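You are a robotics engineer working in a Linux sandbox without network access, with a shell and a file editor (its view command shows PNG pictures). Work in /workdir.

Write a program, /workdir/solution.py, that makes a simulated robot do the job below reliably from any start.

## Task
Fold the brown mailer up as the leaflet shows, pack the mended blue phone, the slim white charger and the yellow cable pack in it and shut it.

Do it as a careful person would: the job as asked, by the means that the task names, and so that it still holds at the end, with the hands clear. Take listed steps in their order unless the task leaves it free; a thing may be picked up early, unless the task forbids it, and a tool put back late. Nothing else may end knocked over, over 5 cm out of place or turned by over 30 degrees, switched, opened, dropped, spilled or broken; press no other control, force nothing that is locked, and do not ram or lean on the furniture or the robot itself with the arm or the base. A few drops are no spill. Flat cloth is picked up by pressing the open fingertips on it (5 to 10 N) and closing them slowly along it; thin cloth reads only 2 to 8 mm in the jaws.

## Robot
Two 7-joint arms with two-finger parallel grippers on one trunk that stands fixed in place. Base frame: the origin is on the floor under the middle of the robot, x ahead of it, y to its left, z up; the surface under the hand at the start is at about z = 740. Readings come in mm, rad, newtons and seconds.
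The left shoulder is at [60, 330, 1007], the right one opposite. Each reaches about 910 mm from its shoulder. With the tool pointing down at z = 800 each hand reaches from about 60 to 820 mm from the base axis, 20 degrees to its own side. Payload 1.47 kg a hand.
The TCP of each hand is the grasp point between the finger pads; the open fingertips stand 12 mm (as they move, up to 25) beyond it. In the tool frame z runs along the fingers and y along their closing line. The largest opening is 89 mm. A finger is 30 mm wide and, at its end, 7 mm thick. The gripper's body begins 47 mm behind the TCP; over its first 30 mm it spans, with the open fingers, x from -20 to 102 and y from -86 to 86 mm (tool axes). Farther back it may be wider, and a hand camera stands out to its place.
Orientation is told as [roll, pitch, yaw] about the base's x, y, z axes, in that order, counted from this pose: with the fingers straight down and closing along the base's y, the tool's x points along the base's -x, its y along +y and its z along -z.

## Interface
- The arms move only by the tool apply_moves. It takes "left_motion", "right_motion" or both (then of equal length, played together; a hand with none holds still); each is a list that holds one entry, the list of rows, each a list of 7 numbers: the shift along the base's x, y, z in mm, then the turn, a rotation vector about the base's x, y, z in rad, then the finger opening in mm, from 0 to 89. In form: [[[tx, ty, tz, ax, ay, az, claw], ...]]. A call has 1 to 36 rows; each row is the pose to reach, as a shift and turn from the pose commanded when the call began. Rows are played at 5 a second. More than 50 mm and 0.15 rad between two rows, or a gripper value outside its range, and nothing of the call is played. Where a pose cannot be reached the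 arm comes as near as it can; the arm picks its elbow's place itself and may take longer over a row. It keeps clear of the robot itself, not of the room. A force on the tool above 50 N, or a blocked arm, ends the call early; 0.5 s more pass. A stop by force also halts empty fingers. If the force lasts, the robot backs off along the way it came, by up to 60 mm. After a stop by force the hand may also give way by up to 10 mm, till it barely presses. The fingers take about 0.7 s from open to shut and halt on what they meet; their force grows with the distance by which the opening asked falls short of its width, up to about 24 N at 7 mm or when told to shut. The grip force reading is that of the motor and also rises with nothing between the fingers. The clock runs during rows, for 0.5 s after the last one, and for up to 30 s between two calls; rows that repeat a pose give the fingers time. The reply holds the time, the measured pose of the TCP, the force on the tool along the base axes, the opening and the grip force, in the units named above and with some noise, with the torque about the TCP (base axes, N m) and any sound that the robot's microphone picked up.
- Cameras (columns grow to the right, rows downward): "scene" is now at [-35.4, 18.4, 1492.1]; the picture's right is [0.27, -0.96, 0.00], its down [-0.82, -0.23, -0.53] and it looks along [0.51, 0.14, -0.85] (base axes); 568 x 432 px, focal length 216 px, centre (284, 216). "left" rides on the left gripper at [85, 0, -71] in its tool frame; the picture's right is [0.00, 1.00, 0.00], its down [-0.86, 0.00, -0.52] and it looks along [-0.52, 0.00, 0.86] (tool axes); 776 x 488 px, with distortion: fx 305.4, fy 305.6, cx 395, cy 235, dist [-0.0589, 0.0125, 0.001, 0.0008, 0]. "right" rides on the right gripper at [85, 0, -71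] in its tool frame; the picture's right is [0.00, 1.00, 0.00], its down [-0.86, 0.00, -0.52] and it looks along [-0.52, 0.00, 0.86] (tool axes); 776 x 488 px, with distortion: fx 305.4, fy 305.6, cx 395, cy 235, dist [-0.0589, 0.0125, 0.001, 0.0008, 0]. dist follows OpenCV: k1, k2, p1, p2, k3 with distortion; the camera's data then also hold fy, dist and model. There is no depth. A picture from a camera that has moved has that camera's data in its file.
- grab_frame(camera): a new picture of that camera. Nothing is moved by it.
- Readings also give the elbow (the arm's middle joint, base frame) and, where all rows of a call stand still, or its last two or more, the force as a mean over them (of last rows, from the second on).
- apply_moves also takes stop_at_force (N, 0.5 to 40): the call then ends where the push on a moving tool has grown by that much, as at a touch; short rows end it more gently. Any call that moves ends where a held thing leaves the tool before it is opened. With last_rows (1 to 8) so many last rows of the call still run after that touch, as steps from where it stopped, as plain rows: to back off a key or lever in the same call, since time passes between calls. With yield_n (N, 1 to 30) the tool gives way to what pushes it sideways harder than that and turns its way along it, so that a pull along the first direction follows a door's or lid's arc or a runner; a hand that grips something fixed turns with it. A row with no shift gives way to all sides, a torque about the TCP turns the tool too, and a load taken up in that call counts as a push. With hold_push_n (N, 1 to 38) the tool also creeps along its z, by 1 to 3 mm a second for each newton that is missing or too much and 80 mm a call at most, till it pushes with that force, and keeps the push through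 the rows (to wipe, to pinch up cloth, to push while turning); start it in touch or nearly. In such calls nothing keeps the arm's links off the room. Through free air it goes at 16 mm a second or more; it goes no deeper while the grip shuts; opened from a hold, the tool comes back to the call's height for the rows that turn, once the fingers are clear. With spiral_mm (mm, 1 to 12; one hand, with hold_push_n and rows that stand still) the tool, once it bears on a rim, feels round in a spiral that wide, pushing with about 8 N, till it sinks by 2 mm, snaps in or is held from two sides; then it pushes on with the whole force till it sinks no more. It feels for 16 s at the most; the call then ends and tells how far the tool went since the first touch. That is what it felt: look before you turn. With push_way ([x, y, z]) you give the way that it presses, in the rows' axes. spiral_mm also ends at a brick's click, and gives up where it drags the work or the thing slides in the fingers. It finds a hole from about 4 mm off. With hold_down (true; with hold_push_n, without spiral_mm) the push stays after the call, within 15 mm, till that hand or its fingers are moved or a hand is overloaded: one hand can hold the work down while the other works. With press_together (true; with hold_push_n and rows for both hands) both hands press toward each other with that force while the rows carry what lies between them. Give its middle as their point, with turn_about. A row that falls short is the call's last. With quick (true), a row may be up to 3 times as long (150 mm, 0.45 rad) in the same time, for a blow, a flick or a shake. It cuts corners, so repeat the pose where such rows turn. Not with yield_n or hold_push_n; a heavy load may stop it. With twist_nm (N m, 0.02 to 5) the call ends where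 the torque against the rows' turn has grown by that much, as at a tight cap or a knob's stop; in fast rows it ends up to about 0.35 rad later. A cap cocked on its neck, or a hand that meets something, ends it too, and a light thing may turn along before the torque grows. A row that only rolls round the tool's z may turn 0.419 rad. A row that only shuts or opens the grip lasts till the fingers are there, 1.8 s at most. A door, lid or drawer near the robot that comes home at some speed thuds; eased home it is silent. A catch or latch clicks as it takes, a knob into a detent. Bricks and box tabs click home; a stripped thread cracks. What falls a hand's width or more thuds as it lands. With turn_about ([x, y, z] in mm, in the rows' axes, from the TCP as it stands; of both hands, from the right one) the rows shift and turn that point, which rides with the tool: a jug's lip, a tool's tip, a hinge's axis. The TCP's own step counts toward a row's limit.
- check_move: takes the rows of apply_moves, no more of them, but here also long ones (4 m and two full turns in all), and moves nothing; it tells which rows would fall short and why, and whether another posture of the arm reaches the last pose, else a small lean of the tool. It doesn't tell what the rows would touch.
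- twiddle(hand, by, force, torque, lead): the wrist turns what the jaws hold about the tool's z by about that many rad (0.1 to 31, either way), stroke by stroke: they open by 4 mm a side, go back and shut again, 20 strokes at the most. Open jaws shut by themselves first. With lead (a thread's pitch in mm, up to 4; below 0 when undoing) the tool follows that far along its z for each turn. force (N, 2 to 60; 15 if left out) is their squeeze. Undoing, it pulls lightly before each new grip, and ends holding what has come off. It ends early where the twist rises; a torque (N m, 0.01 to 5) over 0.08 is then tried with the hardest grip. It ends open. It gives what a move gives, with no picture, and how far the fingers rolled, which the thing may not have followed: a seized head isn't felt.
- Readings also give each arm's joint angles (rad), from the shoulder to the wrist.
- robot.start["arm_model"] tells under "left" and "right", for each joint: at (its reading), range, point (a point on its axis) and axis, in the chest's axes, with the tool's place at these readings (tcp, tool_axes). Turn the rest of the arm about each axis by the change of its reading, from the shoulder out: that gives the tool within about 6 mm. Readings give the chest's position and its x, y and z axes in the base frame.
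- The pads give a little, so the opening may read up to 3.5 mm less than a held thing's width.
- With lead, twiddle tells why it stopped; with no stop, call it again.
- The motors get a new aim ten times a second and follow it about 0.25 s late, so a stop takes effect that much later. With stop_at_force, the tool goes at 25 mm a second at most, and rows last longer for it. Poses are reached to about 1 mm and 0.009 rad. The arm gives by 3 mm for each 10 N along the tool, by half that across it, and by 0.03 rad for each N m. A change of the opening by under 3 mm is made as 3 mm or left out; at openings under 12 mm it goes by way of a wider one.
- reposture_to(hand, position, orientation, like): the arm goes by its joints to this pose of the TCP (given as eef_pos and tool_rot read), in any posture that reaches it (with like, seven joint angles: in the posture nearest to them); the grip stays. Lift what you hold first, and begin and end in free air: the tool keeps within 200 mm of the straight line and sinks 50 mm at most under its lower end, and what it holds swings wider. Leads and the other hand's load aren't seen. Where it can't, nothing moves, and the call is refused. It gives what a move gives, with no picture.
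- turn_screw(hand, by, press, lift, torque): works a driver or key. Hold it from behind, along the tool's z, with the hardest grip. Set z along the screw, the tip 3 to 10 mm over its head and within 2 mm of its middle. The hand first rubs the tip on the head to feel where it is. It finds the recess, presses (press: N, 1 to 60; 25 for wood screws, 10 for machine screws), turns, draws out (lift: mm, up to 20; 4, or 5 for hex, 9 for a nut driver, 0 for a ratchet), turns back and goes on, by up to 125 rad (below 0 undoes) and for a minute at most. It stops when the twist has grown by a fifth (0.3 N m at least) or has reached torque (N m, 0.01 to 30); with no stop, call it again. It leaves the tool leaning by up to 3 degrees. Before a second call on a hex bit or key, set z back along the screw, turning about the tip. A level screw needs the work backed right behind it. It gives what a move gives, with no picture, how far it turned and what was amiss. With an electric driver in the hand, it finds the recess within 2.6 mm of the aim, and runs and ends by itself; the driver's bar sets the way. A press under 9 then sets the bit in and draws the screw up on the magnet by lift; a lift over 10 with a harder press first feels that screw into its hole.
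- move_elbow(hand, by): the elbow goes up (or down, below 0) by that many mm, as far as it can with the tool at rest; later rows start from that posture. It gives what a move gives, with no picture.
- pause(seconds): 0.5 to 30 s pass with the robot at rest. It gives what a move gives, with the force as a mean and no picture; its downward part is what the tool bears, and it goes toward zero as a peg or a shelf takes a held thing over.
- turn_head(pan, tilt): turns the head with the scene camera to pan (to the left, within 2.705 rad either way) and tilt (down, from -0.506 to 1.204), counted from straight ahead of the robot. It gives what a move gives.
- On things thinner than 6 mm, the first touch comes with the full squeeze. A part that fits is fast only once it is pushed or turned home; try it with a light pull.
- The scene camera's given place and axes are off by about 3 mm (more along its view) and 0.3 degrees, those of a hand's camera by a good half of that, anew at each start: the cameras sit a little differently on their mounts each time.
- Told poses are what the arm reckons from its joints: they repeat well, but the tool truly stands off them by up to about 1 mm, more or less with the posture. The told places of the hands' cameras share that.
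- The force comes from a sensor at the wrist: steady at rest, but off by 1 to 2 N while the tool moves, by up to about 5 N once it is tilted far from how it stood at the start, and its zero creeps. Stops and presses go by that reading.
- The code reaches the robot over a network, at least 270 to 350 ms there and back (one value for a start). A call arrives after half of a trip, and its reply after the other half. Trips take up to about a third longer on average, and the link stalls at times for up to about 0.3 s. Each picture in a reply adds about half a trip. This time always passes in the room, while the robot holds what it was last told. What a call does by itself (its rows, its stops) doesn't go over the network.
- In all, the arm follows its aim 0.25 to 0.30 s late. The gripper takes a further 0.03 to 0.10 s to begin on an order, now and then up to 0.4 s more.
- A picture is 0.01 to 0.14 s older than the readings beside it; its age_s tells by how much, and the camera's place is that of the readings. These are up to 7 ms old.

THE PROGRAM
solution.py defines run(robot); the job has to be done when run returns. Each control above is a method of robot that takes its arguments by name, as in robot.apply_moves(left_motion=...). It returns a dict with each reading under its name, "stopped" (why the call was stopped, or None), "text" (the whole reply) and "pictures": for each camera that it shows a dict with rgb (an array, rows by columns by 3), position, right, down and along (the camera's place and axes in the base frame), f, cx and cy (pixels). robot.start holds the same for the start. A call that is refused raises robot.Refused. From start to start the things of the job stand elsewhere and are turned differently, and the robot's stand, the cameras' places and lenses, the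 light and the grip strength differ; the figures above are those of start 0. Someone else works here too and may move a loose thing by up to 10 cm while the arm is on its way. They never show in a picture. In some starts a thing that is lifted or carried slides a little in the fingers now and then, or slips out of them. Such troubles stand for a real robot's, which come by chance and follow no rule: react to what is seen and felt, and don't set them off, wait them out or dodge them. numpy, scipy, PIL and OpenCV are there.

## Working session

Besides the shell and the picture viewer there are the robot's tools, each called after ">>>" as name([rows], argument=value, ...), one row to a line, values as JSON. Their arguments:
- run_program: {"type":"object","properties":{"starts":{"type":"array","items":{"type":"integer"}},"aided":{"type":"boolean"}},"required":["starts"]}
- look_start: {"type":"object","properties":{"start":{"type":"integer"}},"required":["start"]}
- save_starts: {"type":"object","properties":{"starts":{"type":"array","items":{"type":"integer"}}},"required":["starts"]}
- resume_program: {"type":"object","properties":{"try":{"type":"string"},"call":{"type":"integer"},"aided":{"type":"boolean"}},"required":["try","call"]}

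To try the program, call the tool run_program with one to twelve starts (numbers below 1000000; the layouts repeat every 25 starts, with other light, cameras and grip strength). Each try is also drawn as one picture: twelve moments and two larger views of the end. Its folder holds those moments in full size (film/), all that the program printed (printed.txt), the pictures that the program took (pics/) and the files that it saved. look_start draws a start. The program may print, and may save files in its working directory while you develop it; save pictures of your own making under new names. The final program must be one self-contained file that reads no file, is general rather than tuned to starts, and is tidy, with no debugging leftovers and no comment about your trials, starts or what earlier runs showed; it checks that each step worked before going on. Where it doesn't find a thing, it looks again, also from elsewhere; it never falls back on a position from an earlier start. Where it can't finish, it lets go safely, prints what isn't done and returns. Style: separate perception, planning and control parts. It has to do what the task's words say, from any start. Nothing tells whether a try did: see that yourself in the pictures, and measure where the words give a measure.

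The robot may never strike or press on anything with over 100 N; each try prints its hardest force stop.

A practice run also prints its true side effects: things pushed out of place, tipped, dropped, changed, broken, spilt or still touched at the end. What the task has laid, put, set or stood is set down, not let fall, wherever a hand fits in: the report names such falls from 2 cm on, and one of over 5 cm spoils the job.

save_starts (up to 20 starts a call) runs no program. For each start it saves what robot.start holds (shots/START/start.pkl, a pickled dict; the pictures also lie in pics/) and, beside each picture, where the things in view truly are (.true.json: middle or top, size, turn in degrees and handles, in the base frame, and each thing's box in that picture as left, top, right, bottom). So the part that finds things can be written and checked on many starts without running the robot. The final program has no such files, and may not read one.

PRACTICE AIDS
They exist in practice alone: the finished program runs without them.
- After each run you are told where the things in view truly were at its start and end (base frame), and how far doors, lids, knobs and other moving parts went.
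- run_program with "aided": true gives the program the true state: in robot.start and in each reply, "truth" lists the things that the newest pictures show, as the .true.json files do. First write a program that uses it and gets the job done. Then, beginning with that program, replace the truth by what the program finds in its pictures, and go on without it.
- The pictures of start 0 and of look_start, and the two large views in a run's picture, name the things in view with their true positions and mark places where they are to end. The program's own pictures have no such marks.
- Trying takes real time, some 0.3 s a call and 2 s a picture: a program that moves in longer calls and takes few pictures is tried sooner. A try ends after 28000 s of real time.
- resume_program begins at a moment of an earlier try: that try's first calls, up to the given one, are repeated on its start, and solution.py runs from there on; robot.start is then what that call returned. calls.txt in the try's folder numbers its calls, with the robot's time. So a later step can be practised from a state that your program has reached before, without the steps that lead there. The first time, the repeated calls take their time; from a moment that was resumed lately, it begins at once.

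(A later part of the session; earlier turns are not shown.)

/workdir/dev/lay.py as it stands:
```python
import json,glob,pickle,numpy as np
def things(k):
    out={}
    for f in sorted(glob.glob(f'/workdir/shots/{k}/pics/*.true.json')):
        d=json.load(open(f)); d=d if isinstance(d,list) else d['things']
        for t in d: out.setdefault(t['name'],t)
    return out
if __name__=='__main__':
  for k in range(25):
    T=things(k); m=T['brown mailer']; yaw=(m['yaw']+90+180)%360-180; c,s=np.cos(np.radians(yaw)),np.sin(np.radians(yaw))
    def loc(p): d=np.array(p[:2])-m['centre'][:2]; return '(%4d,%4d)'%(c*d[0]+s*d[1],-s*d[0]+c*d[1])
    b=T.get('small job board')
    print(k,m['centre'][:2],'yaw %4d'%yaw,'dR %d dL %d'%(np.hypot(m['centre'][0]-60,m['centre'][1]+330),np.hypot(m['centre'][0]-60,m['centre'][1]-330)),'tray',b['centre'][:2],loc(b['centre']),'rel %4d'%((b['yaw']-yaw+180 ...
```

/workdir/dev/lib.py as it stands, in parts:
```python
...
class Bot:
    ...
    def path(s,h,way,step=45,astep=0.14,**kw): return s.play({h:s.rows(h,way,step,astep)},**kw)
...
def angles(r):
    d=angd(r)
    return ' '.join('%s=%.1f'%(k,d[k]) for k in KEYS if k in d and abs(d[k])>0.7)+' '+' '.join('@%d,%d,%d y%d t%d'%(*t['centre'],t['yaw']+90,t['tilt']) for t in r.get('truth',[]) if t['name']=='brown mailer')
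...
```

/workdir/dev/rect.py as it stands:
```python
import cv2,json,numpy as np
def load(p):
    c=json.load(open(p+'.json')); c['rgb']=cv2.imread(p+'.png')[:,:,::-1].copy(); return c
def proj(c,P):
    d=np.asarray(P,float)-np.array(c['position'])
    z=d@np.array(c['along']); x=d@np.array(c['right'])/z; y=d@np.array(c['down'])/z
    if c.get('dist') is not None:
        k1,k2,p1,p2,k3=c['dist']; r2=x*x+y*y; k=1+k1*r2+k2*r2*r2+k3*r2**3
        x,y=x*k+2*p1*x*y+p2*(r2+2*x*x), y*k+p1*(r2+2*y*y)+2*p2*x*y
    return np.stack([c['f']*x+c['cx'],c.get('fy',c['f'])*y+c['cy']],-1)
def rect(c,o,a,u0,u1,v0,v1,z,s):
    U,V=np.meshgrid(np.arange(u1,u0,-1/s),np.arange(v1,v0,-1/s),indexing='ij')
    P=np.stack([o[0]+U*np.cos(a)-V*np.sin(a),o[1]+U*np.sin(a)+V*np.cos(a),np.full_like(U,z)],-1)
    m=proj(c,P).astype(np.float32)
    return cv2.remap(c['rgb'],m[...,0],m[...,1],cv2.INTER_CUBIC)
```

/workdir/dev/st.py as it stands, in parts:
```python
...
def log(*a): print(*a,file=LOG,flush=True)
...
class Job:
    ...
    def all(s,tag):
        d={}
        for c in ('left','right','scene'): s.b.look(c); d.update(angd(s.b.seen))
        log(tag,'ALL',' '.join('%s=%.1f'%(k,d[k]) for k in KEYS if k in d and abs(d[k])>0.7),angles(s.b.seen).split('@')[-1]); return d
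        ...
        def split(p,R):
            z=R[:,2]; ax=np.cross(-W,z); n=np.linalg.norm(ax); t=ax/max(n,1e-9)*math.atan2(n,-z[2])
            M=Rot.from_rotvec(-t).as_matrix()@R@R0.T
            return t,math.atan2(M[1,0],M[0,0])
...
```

View /tmp/m.png

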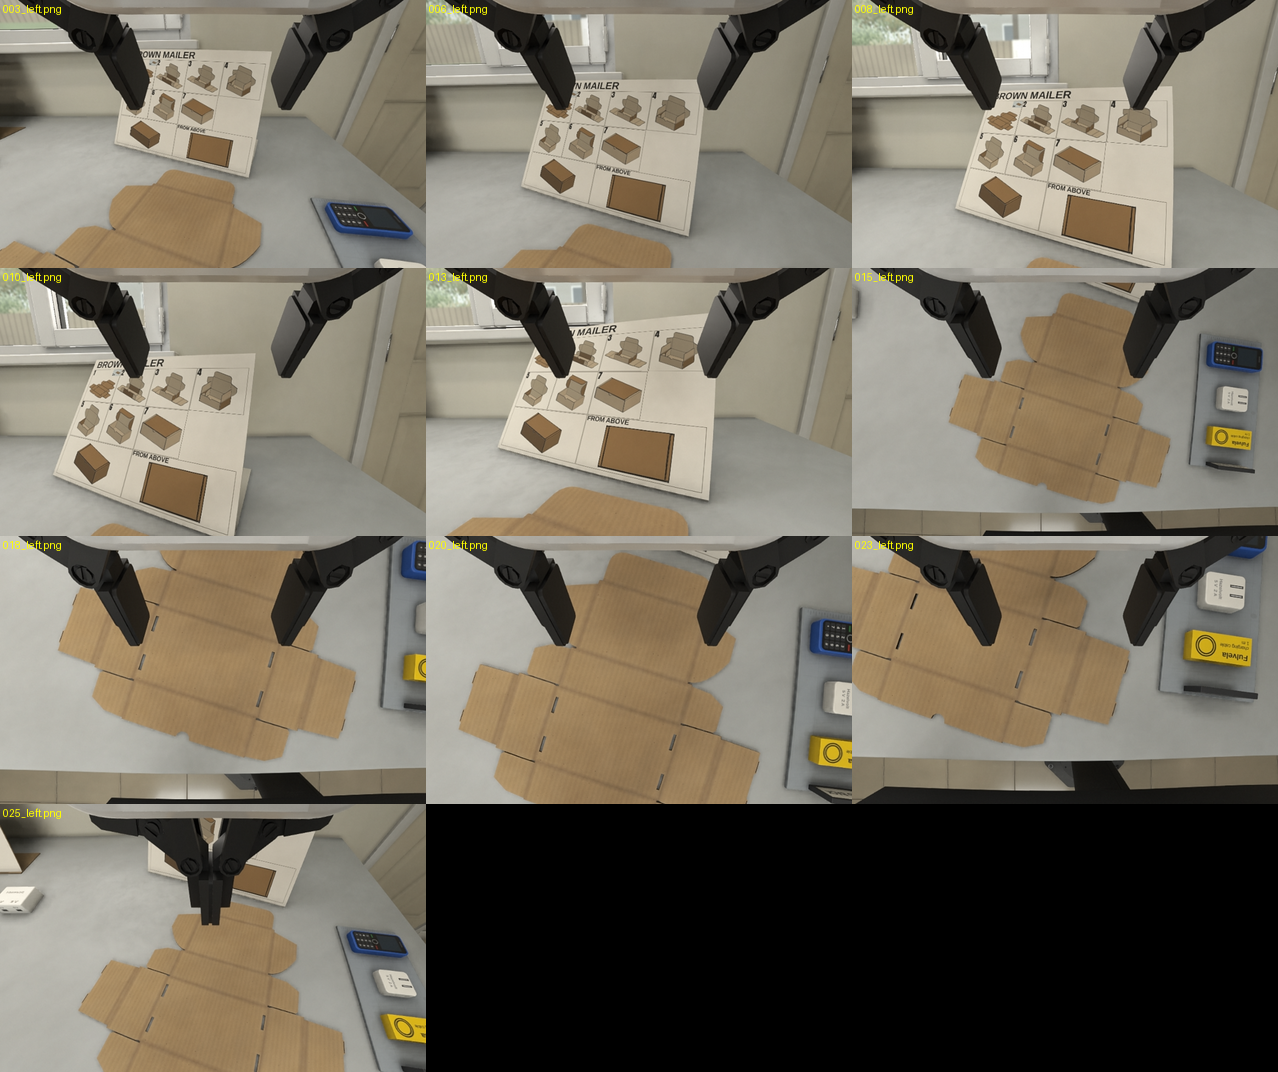

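```bash
cd /workdir; mkdir -p src; cat > src/1_geometry.py <<'E'
"""Fold the brown mailer, pack the phone, the charger and the cable pack in it, and shut it.

Parts: geometry, the mailer's model, perception, planning, control, the job.
Lengths are in mm, forces in N and angles in degrees (joint angles in rad).
The mailer's own axes are u (from the front wall to the lid), v (to its left) and w (up);
a `side` is +1 for its left and -1 for its right.
"""
import itertools
import math
from typing import NamedTuple

import cv2
import numpy as np
from scipy.spatial.transform import Rotation


class Trouble(Exception):
    """A step did not go as planned."""


# ======================================================================== geometry

TABLE = 740.0
U, V, W = np.eye(3)
DOWN = np.diag([-1.0, 1.0, -1.0])
HANDS = {1: 'left', -1: 'right'}
LEFT, RIGHT = HANDS


def vec(*values):
    return np.array(values, float)


def sind(angle):
    return math.sin(math.radians(angle))


def cosd(angle):
    return math.cos(math.radians(angle))


def wrap(angle, period=360.0):
    return (angle + period / 2) % period - period / 2


def length(vector):
    return float(np.linalg.norm(vector))


def unit(vector):
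    return np.asarray(vector, float) / length(vector)


def rotation(vector):
    """Matrix of a rotation vector (rad)."""
    return cv2.Rodrigues(np.array(vector, float))[0]


def turn(axis, angle):
    return rotation(axis * math.radians(angle))


def rotvec(matrix):
    return Rotation.from_matrix(matrix).as_rotvec()


class Frame:
    """The place of a thing that lies on the table."""

    def __init__(self, x, y, yaw):
        self.x, self.y, self.yaw = x, y, yaw
        self.origin, self.R = vec(x, y, TABLE), turn(W, yaw)

    def to_base(self, point):
        return self.origin + np.asarray(point, float) @ self.R.T

    def to_local(self, point):
        return (np.asarray(point, float) - self.origin) @ self.R

    def offset(self, other):
        """Largest shift of a point within 100 mm of the origin, from this place to the other."""
        return length(other.origin - self.origin) + 100 * abs(math.radians(other.yaw - self.yaw))


# ======================================================================== the mailer's model

CARD = 3.0            # thickness
FLOOR_U = 61.5        # creases of the front and the back wall
FLOOR_V = 103.2       # creases of the side walls
WALL = 65.0           # height of the walls, from crease to crease
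RIM_WIDTH = 6.9       # from a side's outer wall to its inner wall
LID = 119.6           # from the lid's crease to that of the tuck flap
LID_V = 92.0          # creases of the wings


class Panel(NamedTuple):
    parent: str
    crease: np.ndarray      # a point of its crease, in the flat blank
    axis: np.ndarray        # it folds up by a positive turn about this axis
    corners: np.ndarray


def blank_panels():
    """The panels of the flat blank by name, each after the one that it hangs on."""
    panels = {}

    def add(name, parent, crease, outward, corners):
        panels[name] = Panel(parent, vec(*crease, CARD / 2), np.cross(outward, W),
                             np.array([(u, v, CARD / 2) for u, v in corners], float))

    def both_v(half):
        return half + [(u, -v) for u, v in reversed(half)]

    top = FLOOR_U + WALL
    add('floor', '', (0, 0), U, both_v([(-FLOOR_U, FLOOR_V), (FLOOR_U, FLOOR_V)]))
    add('front wall', 'floor', (-FLOOR_U, 0), -U,
        both_v([(-FLOOR_U, 100), (-top, 100), (-top, 11), (-top + 8, 7.5), (-top + 11, 1)]))
    add('back wall', 'floor', (FLOOR_U, 0), U, both_v([(FLOOR_U, 100), (top, 100)]))
    add('lid', 'back wall', (top, 0), U, both_v([(top, LID_V), (top + LID, LID_V)]))
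    add('flap', 'lid', (top + LID, 0), U,
        both_v([(top + LID, 86.5), (284, 86.5), (294, 83.8), (301.3, 76.5), (304, 66.5)]))
    for side, name in HANDS.items():
        for end, wall in ((-1, 'front'), (1, 'back')):
            ear = ((65, 100), (65, 156.5), (108, 156.5), (122.5, 133), (124.5, 100))
            add(f'{name} {wall} ear', f'{wall} wall', (0, side * 100), side * V,
                [(end * u, side * v) for u, v in ear])
        parent, v = 'floor', FLOOR_V
        for part, width, near, far in (('wall', WALL, 62.5, 62.5), ('rim', RIM_WIDTH, 58, 58),
                                       ('inner wall', 62.4, 58, 56)):
            add(f'{name} {part}', parent, (0, side * v), side * V,
                [(-near, side * v), (-far, side * (v + width)), (far, side * (v + width)), (near, side * v)])
            parent, v = f'{name} {part}', v + width
        wing = ((132, LID_V), (135, 108), (143, 123), (158, 137), (178, 147), (220, 147), (239, LID_V))
        add(f'{name} wing', 'lid', (0, side * LID_V), side * V, [(u, side * v) for u, v in wing])
    return panels


PANELS = blank_panels()


def folded_panels(state):
    """Corners and inner normal of each panel in the base frame. `state` gives x, y, yaw and fold angles."""
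    frame = Frame(state['x'], state['y'], state['yaw'])
    placed, result = {'': (frame.R, frame.origin)}, []
    for name, panel in PANELS.items():
        R, origin = placed[panel.parent]
        if state.get(name):
            fold = turn(panel.axis, state[name])
            R, origin = R @ fold, origin + R @ (panel.crease - fold @ panel.crease)
        placed[name] = R, origin
        result.append((panel.corners @ R.T + origin, R[:, 2]))
    return result
E
cat > /tmp/t1.py <<'E'
import sys; sys.path.insert(0,'/workdir/dev')
exec(open('/workdir/src/1_geometry.py').read())
from rect import *
ims=[]
for n in ('015','020'):
    c=load('/workdir/runs/003_start0/pics/%s_left'%n); s=2.0
    im=rect(c,(423,274.4),np.radians(-17.6),-140,320,-250,250,743,s).copy()
    for P,_ in folded_panels(dict(x=0,y=0,yaw=0)):
        q=np.stack([(250-P[:,1])*s,(320-P[:,0])*s],1); cv2.polylines(im,[np.int32(q*16)],True,(255,0,0),1,cv2.LINE_AA,4)
    ims.append(im)
cv2.imwrite('/tmp/m.png',ims[1][:,:,::-1])
E
python3 /tmp/t1.py
```

```text
(no output)
```

View /tmp/m.png

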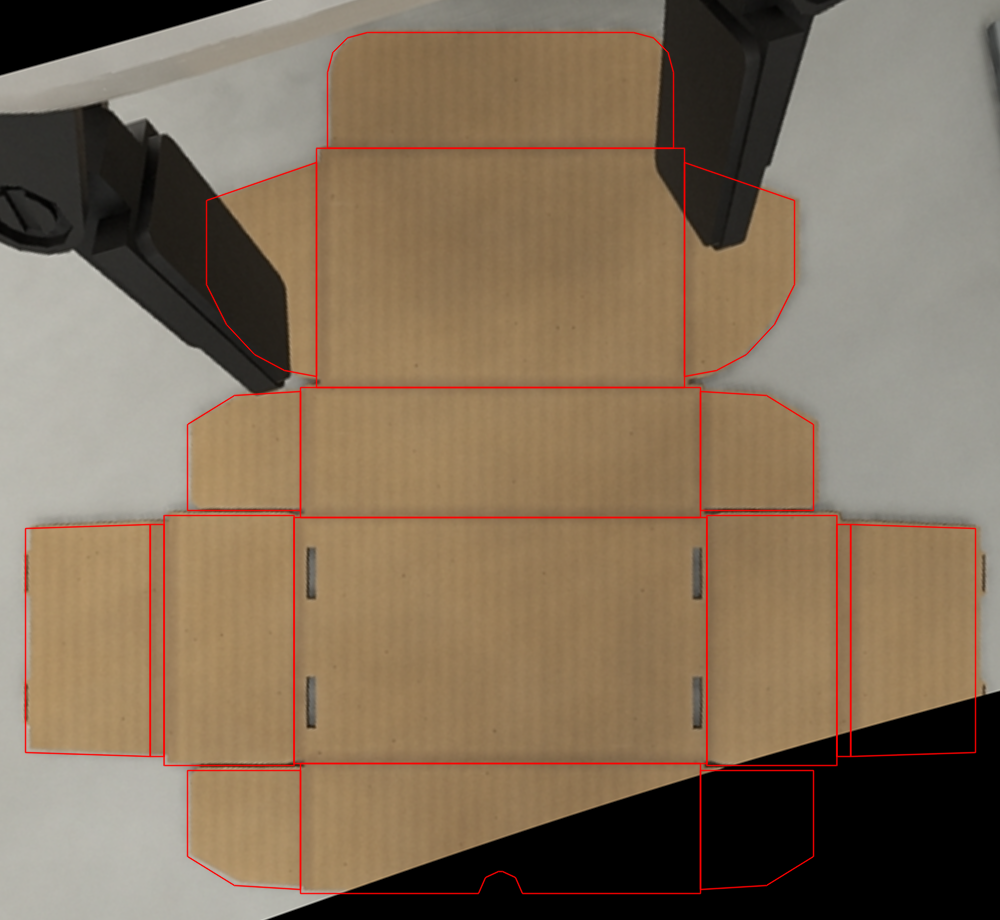

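```bash
cd /workdir; cat > src/2_perception.py <<'E'


# ======================================================================== perception

POSE = ('x', 'y', 'yaw')


class Camera:
    """What has been learnt about one camera: the error of its mount and the colour of the table in it."""

    def __init__(self):
        self.mount = np.zeros(6)    # shift (mm) and turn (degrees) in the camera's own axes
        self.grey = None


class View:
    """A picture, with the means to project into it."""

    def __init__(self, picture, camera):
        self.camera = camera
        self.position = vec(*picture['position'])
        self.axes = np.array([picture[name] for name in ('right', 'down', 'along')], float)
        self.focal = vec(picture['f'], picture.get('fy') or picture['f'])
        self.centre = vec(picture['cx'], picture['cy'])
        self.dist = picture['dist'] if picture.get('dist') is not None else (0,) * 5
        rgb = cv2.GaussianBlur(np.asarray(picture['rgb'], np.float32)[..., :3], (0, 0), 0.7) + 4
        self.size = rgb.shape[:2]
        tint = np.log(np.dstack([rgb[..., 0] / rgb[..., 2], rgb[..., 1] / rgb[..., 2], rgb[..., 0]]))
        if camera.grey is None:
            camera.grey = self.table_tint(tint)
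        self.red, self.green, self.light = np.moveaxis(tint - camera.grey, 2, 0)
        self.clear = self.light > -1.15
        self.brown = np.where(self.green > 0.9, 0, self.red).astype(np.float32)
        hue = self.green / np.maximum(self.red, 0.05)
        card = np.clip((self.brown - 0.33) / 0.1, -1, 1)
        self.card = (np.where((hue > 0.8) & (card > 0), -card, card) * self.clear)[::2, ::2].astype(np.float32)

    def table_tint(self, tint):
        """The commonest light, nearly grey colour where the table may be."""
        x, y = np.meshgrid(np.arange(330, 800, 6), np.arange(-300, 650, 6))
        pixels = self.project(np.stack([x.ravel(), y.ravel(), np.full(x.size, TABLE)], 1))
        column, row = pixels[self.holds(pixels)].astype(int).T
        samples = tint[row, column]
        samples = samples[samples[:, 2] > np.percentile(samples[:, 2], 70) - 0.5]
        counts, edges = np.histogram(samples[:, 0], np.arange(-0.4, 0.45, 0.02))
        mode = edges[np.argmax(np.convolve(counts, [1, 2, 3, 2, 1], 'same'))] + 0.01
        return np.median(samples[abs(samples[:, 0] - mode) < 0.05], axis=0).astype(np.float32)

    def project(self, points):
        mount = self.camera.mount
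        local = ((points - self.position) @ self.axes.T - mount[:3]) @ rotation(np.radians(mount[3:]))
        x, y = (local[:, :2] / np.maximum(local[:, 2:], 5)).T
        k1, k2, p1, p2, k3 = self.dist
        r2 = np.minimum(x * x + y * y, 3)
        radial = 1 + r2 * (k1 + r2 * (k2 + r2 * k3))
        near = r2 < 3
        bent = np.stack([x * radial + near * (2 * p1 * x * y + p2 * (r2 + 2 * x * x)),
                         y * radial + near * (2 * p2 * x * y + p1 * (r2 + 2 * y * y))], 1)
        return bent * self.focal + self.centre

    def holds(self, pixels, margin=2):
        return np.all((pixels >= margin) & (pixels < vec(*self.size[::-1]) - 1 - margin), axis=-1)

    @staticmethod
    def sample(image, pixels):
        maps = pixels.reshape(len(pixels), -1, 2).astype(np.float32)
        values = cv2.remap(image.astype(np.float32), maps, None, cv2.INTER_LINEAR, borderMode=cv2.BORDER_REPLICATE)
        return values.reshape(pixels.shape[:-1])

    def silhouette(self, panels, scale=1.0):
        """Mask of the mailer's panels in the picture."""
        mask = np.zeros([math.ceil(n * scale) for n in self.size], np.uint8)
        rings = []
        for corners, normal in panels:
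            face = corners + normal * np.sign((self.position - corners[0]) @ normal) * CARD / 2
            rings.append(np.stack([face, (face + np.roll(face, -1, 0)) / 2], 1).reshape(-1, 3))
        pixels = np.int32(self.project(np.concatenate(rings)) * scale * 8)
        for ring in np.split(pixels, np.cumsum([len(ring) for ring in rings])[:-1]):
            cv2.fillPoly(mask, [ring], 1, shift=3)
        return mask


def agreement(views, state):
    """Card-coloured pixels under the mailer's silhouette, less the pixels of other colours."""
    panels = folded_panels(state)
    return sum(cv2.mean(view.card * view.silhouette(panels, 0.5))[0] for view in views)


def best_of(views, state, **choices):
    """The state that agrees best with the views, of all combinations of the given values."""
    states = [{**state, **dict(zip(choices, values))} for values in itertools.product(*choices.values())]
    return max(states, key=lambda candidate: agreement(views, candidate))


def climb(views, state, names, step):
    """Improve the named values one at a time, in ever smaller steps."""
    while step > 1.5:
        before = state
        for name in names:
            size = step / 3 if name == 'yaw' else step
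            state = best_of(views, state, **{name: [state[name], state[name] - size, state[name] + size]})
        if state == before:
            step /= 2
    return state


def search(views, state, reach, swing):
    """The mailer's rough place, within `reach` mm and `swing` degrees of the given one."""
    shifts = np.linspace(-reach, reach, 2 * math.ceil(reach / 50) + 1)
    turns = np.linspace(-swing, swing, 2 * math.ceil(swing / 20) + 1)
    starts = [best_of(views, {**state, 'yaw': state['yaw'] + t}, x=state['x'] + shifts, y=state['y'] + shifts)
              for t in turns]
    return max((climb(views, start, POSE, 24) for start in starts), key=lambda found: agreement(views, found))


class Outline:
    """The points of the mailer's silhouette in one view, and where the picture shows the card's edge there."""

    def __init__(self, view, state, reach):
        self.view, self.spots = view, []
        panels = folded_panels(state)
        for index, (corners, normal) in enumerate(panels):
            face = np.sign((view.position - corners[0]) @ normal) * CARD / 2
            for a in range(len(corners)):
                b = (a + 1) % len(corners)
                count = round(length(corners[b] - corners[a]) / 7)
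                self.spots += [(index, a, b, (k + 0.5) / count, face) for k in range(count)]
        first = np.cumsum([0] + [len(corners) for corners, _ in panels])
        self.spots = np.array([(i, first[i] + a, first[i] + b, t, face) for i, a, b, t, face in self.spots])
        pixels = self.pixels(panels)
        along = self.pixels(panels, 0.01) - pixels
        normals = along[:, ::-1] * (1, -1) / np.maximum(np.linalg.norm(along, axis=1, keepdims=True), 1e-9)
        mask = view.silhouette(panels)
        ahead, behind = (view.sample(mask, pixels[:, None] + way * normals[:, None] * vec(3, 5)[:, None]).mean(1)
                         for way in (1, -1))
        normals *= np.where(ahead > behind, -1, 1)[:, None]
        keep = (abs(ahead - behind) > 0.9) & view.holds(pixels, 6)
        self.spots, pixels, self.normals = self.spots[keep], pixels[keep], normals[keep]
        self.targets, self.found, self.visible = self.find_edges(pixels, reach)

    def pixels(self, panels, shift=0.0):
        corners = np.concatenate([corners for corners, _ in panels])
        normals = np.array([normal for _, normal in panels])
        index, a, b = self.spots[:, :3].astype(int).T
        t, face = self.spots[:, 3:4] + shift, self.spots[:, 4:]
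        return self.view.project(corners[a] * (1 - t) + corners[b] * t + normals[index] * face)

    def find_edges(self, pixels, reach):
        if not len(pixels):
            return pixels, np.zeros(0, bool), np.zeros(0, bool)
        offsets = np.arange(-reach - 4, reach + 4.1, 0.5)
        line = pixels[:, None] + self.normals[:, None] * offsets[:, None]
        brown = self.view.sample(self.view.brown, line)
        clear = (self.view.sample(self.view.clear, line) > 0.5) & self.view.holds(line)
        inside, outside = brown[:, :-16] / 2 + brown[:, 4:-12] / 2, brown[:, 12:-4] / 2 + brown[:, 16:] / 2
        usable = clear[:, :-16] & clear[:, 16:] & clear[:, 13:-3]
        slope = (brown[:, 6:-10] - brown[:, 10:-6]) * (usable & (inside > 0.33) & (inside - outside > 0.2))
        peak = np.argmax(slope * (1 - 0.4 * abs(offsets[8:-8]) / reach), axis=1)
        rows = np.arange(len(pixels))
        window = brown[rows[:, None], peak[:, None] + np.arange(2, 15)]
        high, low = inside[rows, peak], outside[rows, peak]
        share = np.clip((window - low[:, None]) / np.maximum(high - low, 0.1)[:, None], 0, 1)
        edge = offsets[peak + 8] + 0.5 * (share.sum(1) - 6.5)
        return pixels + self.normals * edge[:, None], slope[rows, peak] > 0.05, usable[:, usable.shape[1] // 2]

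    def misses(self, panels):
        """Distances in pixels from the silhouette to the edges found."""
        return np.sum((self.pixels(panels) - self.targets) * self.normals, axis=1)[self.found]


def fit(views, state, names=POSE, calibrate=False):
    """Draw the silhouette onto the card's edges. Gives the state and the share of the outline that matches."""
    cameras = list({id(view.camera): view.camera for view in views}.values()) if calibrate else []
    guess = np.concatenate([[state[name] for name in names], [0]] + [camera.mount for camera in cameras])
    spread = np.concatenate([[15] * len(names), [0.3]] + [[0.5] * 3 + [0.05] * 3] * len(cameras))
    values = guess.copy()

    def apply(values):
        for camera, mount in zip(cameras, values[len(names) + 1:].reshape(-1, 6)):
            camera.mount = mount
        return {**state, **dict(zip(names, map(float, values)))}

    def misses(values):
        panels = folded_panels(apply(values))
        return np.concatenate([outline.misses(panels) for outline in outlines]) + values[len(names)]

    for reach in (14, 8, 5, 4):
        outlines = [Outline(view, apply(values), reach) for view in views]
        for _ in range(3):
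            now = misses(values)
            slopes = np.stack([(misses(values + 0.01 * e) - now) / 0.01 for e in np.eye(len(values))], 1)
            weighted = slopes.T / (1 + (now / (reach / 5)) ** 2) ** 2 / 4
            values = values - np.linalg.solve(weighted @ slopes + np.diag(spread ** -2.0),
                                              weighted @ now + (values - guess) / spread ** 2)
    matches = np.sum(abs(misses(values)) < 1.6)
    return apply(values), matches / max(40, sum(outline.visible.sum() for outline in outlines))
E
cat > /tmp/t2.py <<'E'
import sys,time,pickle; sys.path.insert(0,'/workdir/dev')
for f in ('1_geometry','2_perception'): exec(open('/workdir/src/%s.py'%f).read())
from lay import things
np.set_printoptions(suppress=True,precision=2)
for k in map(int,sys.argv[1:]):
    s=pickle.load(open('/workdir/shots/%d/start.pkl'%k,'rb')); m=things(k)['brown mailer']
    cams={c:Camera() for c in s['pictures']}; vs={c:View(p,cams[c]) for c,p in s['pictures'].items()}
    t=time.time(); st=search(list(vs.values()),dict(x=480,y=150,yaw=0),250,60); t1=time.time()
    s2,q=fit([vs['left'],vs['right']],st); t2=time.time()
    tr=vec(m['centre'][0],m['centre'][1],wrap(m['yaw']+90))
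    print(k,vec(*[st[n] for n in POSE])-tr,vec(*[s2[n] for n in POSE])-tr,'q %.2f t %.1f %.1f'%(q,t1-t,t2-t1),cams['left'].grey)
E
python3 /tmp/t2.py $(seq 0 19) & python3 /tmp/t2.py $(seq 20 39) > /tmp/o2; wait; cat /tmp/o2
```

```text
0 [1. 1. 0.] [ 0.25 -2.1   0.46] q 0.81 t 1.4 0.0 [0.06 0.05 5.19]
1 [-2. -1.  0.] [-0.98  0.87 -0.05] q 0.73 t 1.4 0.0 [0.07 0.06 5.11]
2 [-1. -1.  0.] [-3.25 -0.61  0.01] q 0.70 t 1.5 0.0 [-0.02  0.01  5.  ]
3 [ 0. -1.  0.] [ 0.21 -1.64 -0.2 ] q 0.88 t 1.6 0.0 [0.12 0.08 5.04]
4 [ 1.  3. -1.] [-0.45  3.56 -0.46] q 0.85 t 1.4 0.0 [0.07 0.07 4.99]
5 [ 0. -3.  0.] [-0.86 -2.87 -0.14] q 0.94 t 1.5 0.0 [0.09 0.08 5.24]
6 [1. 0. 0.] [-0.9   0.56  0.11] q 0.62 t 1.4 0.0 [0.15 0.09 5.21]
7 [ 1. -2.  0.] [-0.55  0.6  -0.1 ] q 0.65 t 1.5 0.0 [0.15 0.12 5.34]
8 [-1. -4.  1.] [ 1.46 -2.56  0.61] q 0.59 t 1.4 0.0 [0.05 0.05 5.01]
9 [-1. -4.  0.] [-0.78 -6.25  0.31] q 0.68 t 1.4 0.0 [-0.    0.04  4.97]
10 [ 1. -2.  0.] [ 0.63 -3.86 -0.02] q 0.81 t 1.5 0.0 [0.1  0.09 4.97]
11 [ 0. -1. -1.] [-0.06 -2.67 -0.37] q 0.69 t 1.6 0.0 [0.24 0.16 5.09]
12 [-1.  2. -1.] [-0.78 -0.17 -0.76] q 0.85 t 1.7 0.0 [0.12 0.09 5.12]
13 [0. 0. 0.] [-1.43  0.12  0.08] q 0.79 t 1.4 0.0 [0.1  0.08 5.1 ]
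14 [-1. -1.  0.] [ 0.81 -1.18  0.08] q 0.79 t 1.5 0.0 [0.02 0.05 4.88]
15 [ 0. -1.  0.] [ 0.12 -2.22  0.07] q 0.88 t 1.4 0.0 [0.16 0.09 5.11]
16 [3. 2. 0.] [ 2.83 -1.47  0.19] q 0.76 t 1.5 0.0 [0.09 0.07 5.04]
17 [-2.  0.  0.] [-5.94  1.42 -0.38] q 0.67 t 1.5 0.0 [0.11 0.08 5.05]
18 [-2.  0.  0.] [-0.93  1.91  0.09] q 0.74 t 1.4 0.0 [0.09 0.07 5.11]
19 [ 1. -1.  0.] [ 0.79 -0.59  0.35] q 0.76 t 1.5 0.0 [0.08 0.08 5.22]
20 [0. 2. 0.] [0.98 0.7  0.13] q 0.90 t 1.4 0.0 [0.09 0.06 5.23]
21 [-1. -2.  0.] [ 0.37 -0.81 -0.26] q 0.84 t 1.3 0.0 [0.13 0.1  5.02]
22 [-5.  0.  1.] [-3.26  0.07  0.58] q 0.81 t 1.4 0.0 [-0.04  0.    4.97]
23 [ 0. -2.  1.] [-3.76  1.1   0.35] q 0.71 t 1.5 0.0 [0.14 0.1  5.09]
24 [-2. -1.  0.] [-1.11 -1.97 -0.18] q 0.78 t 1.5 0.0 [0.05 0.02 5.08]
25 [-2. -1.  0.] [-2.53 -2.39  0.46] q 0.95 t 1.5 0.0 [0.07 0.08 5.15]
26 [-2. -2.  0.] [-0.81 -2.13 -0.18] q 0.93 t 1.5 0.0 [0.08 0.04 5.16]
27 [ 2. -1.  0.] [ 1.02 -0.81  0.38] q 0.71 t 1.4 0.0 [0.3  0.17 5.17]
28 [0. 0. 0.] [ 0.94 -2.43 -0.15] q 0.85 t 1.5 0.0 [0.09 0.07 5.15]
29 [ 1.  0. -1.] [-0.66 -0.62 -0.45] q 0.95 t 1.4 0.0 [0.06 0.06 5.29]
30 [2. 2. 0.] [ 1.01  1.58 -0.1 ] q 0.82 t 1.5 0.0 [0.22 0.13 5.3 ]
31 [ 2. -1.  0.] [ 0.72 -0.72  0.19] q 0.95 t 1.4 0.0 [0.06 0.05 5.11]
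32 [1. 0. 0.] [ 1.96 -3.94  0.08] q 0.71 t 1.5 0.0 [-0.    0.03  5.04]
33 [-2.  0.  0.] [-0.85  1.5   0.24] q 0.78 t 1.5 0.0 [0.11 0.08 5.02]
34 [ 2. -3.  0.] [-0.14 -2.61 -0.24] q 0.75 t 1.5 0.0 [-0.03  0.    4.93]
35 [-2.  1.  0.] [ 0.5  -1.39 -0.05] q 0.88 t 1.5 0.0 [0.12 0.1  5.19]
36 [ 0.  1. -1.] [ 1.37  1.06 -0.22] q 0.64 t 1.5 0.0 [0.15 0.11 5.2 ]
37 [-2.  1. -1.] [-2.04  0.05 -0.45] q 0.82 t 1.4 0.0 [0.15 0.08 5.42]
38 [0. 1. 0.] [-0.69 -0.56  0.2 ] q 0.82 t 1.3 0.0 [-0.02  0.    5.04]
39 [-1.  0.  0.] [-0.32  3.37  0.17] q 0.66 t 1.4 0.0 [0.12 0.11 5.03]
```

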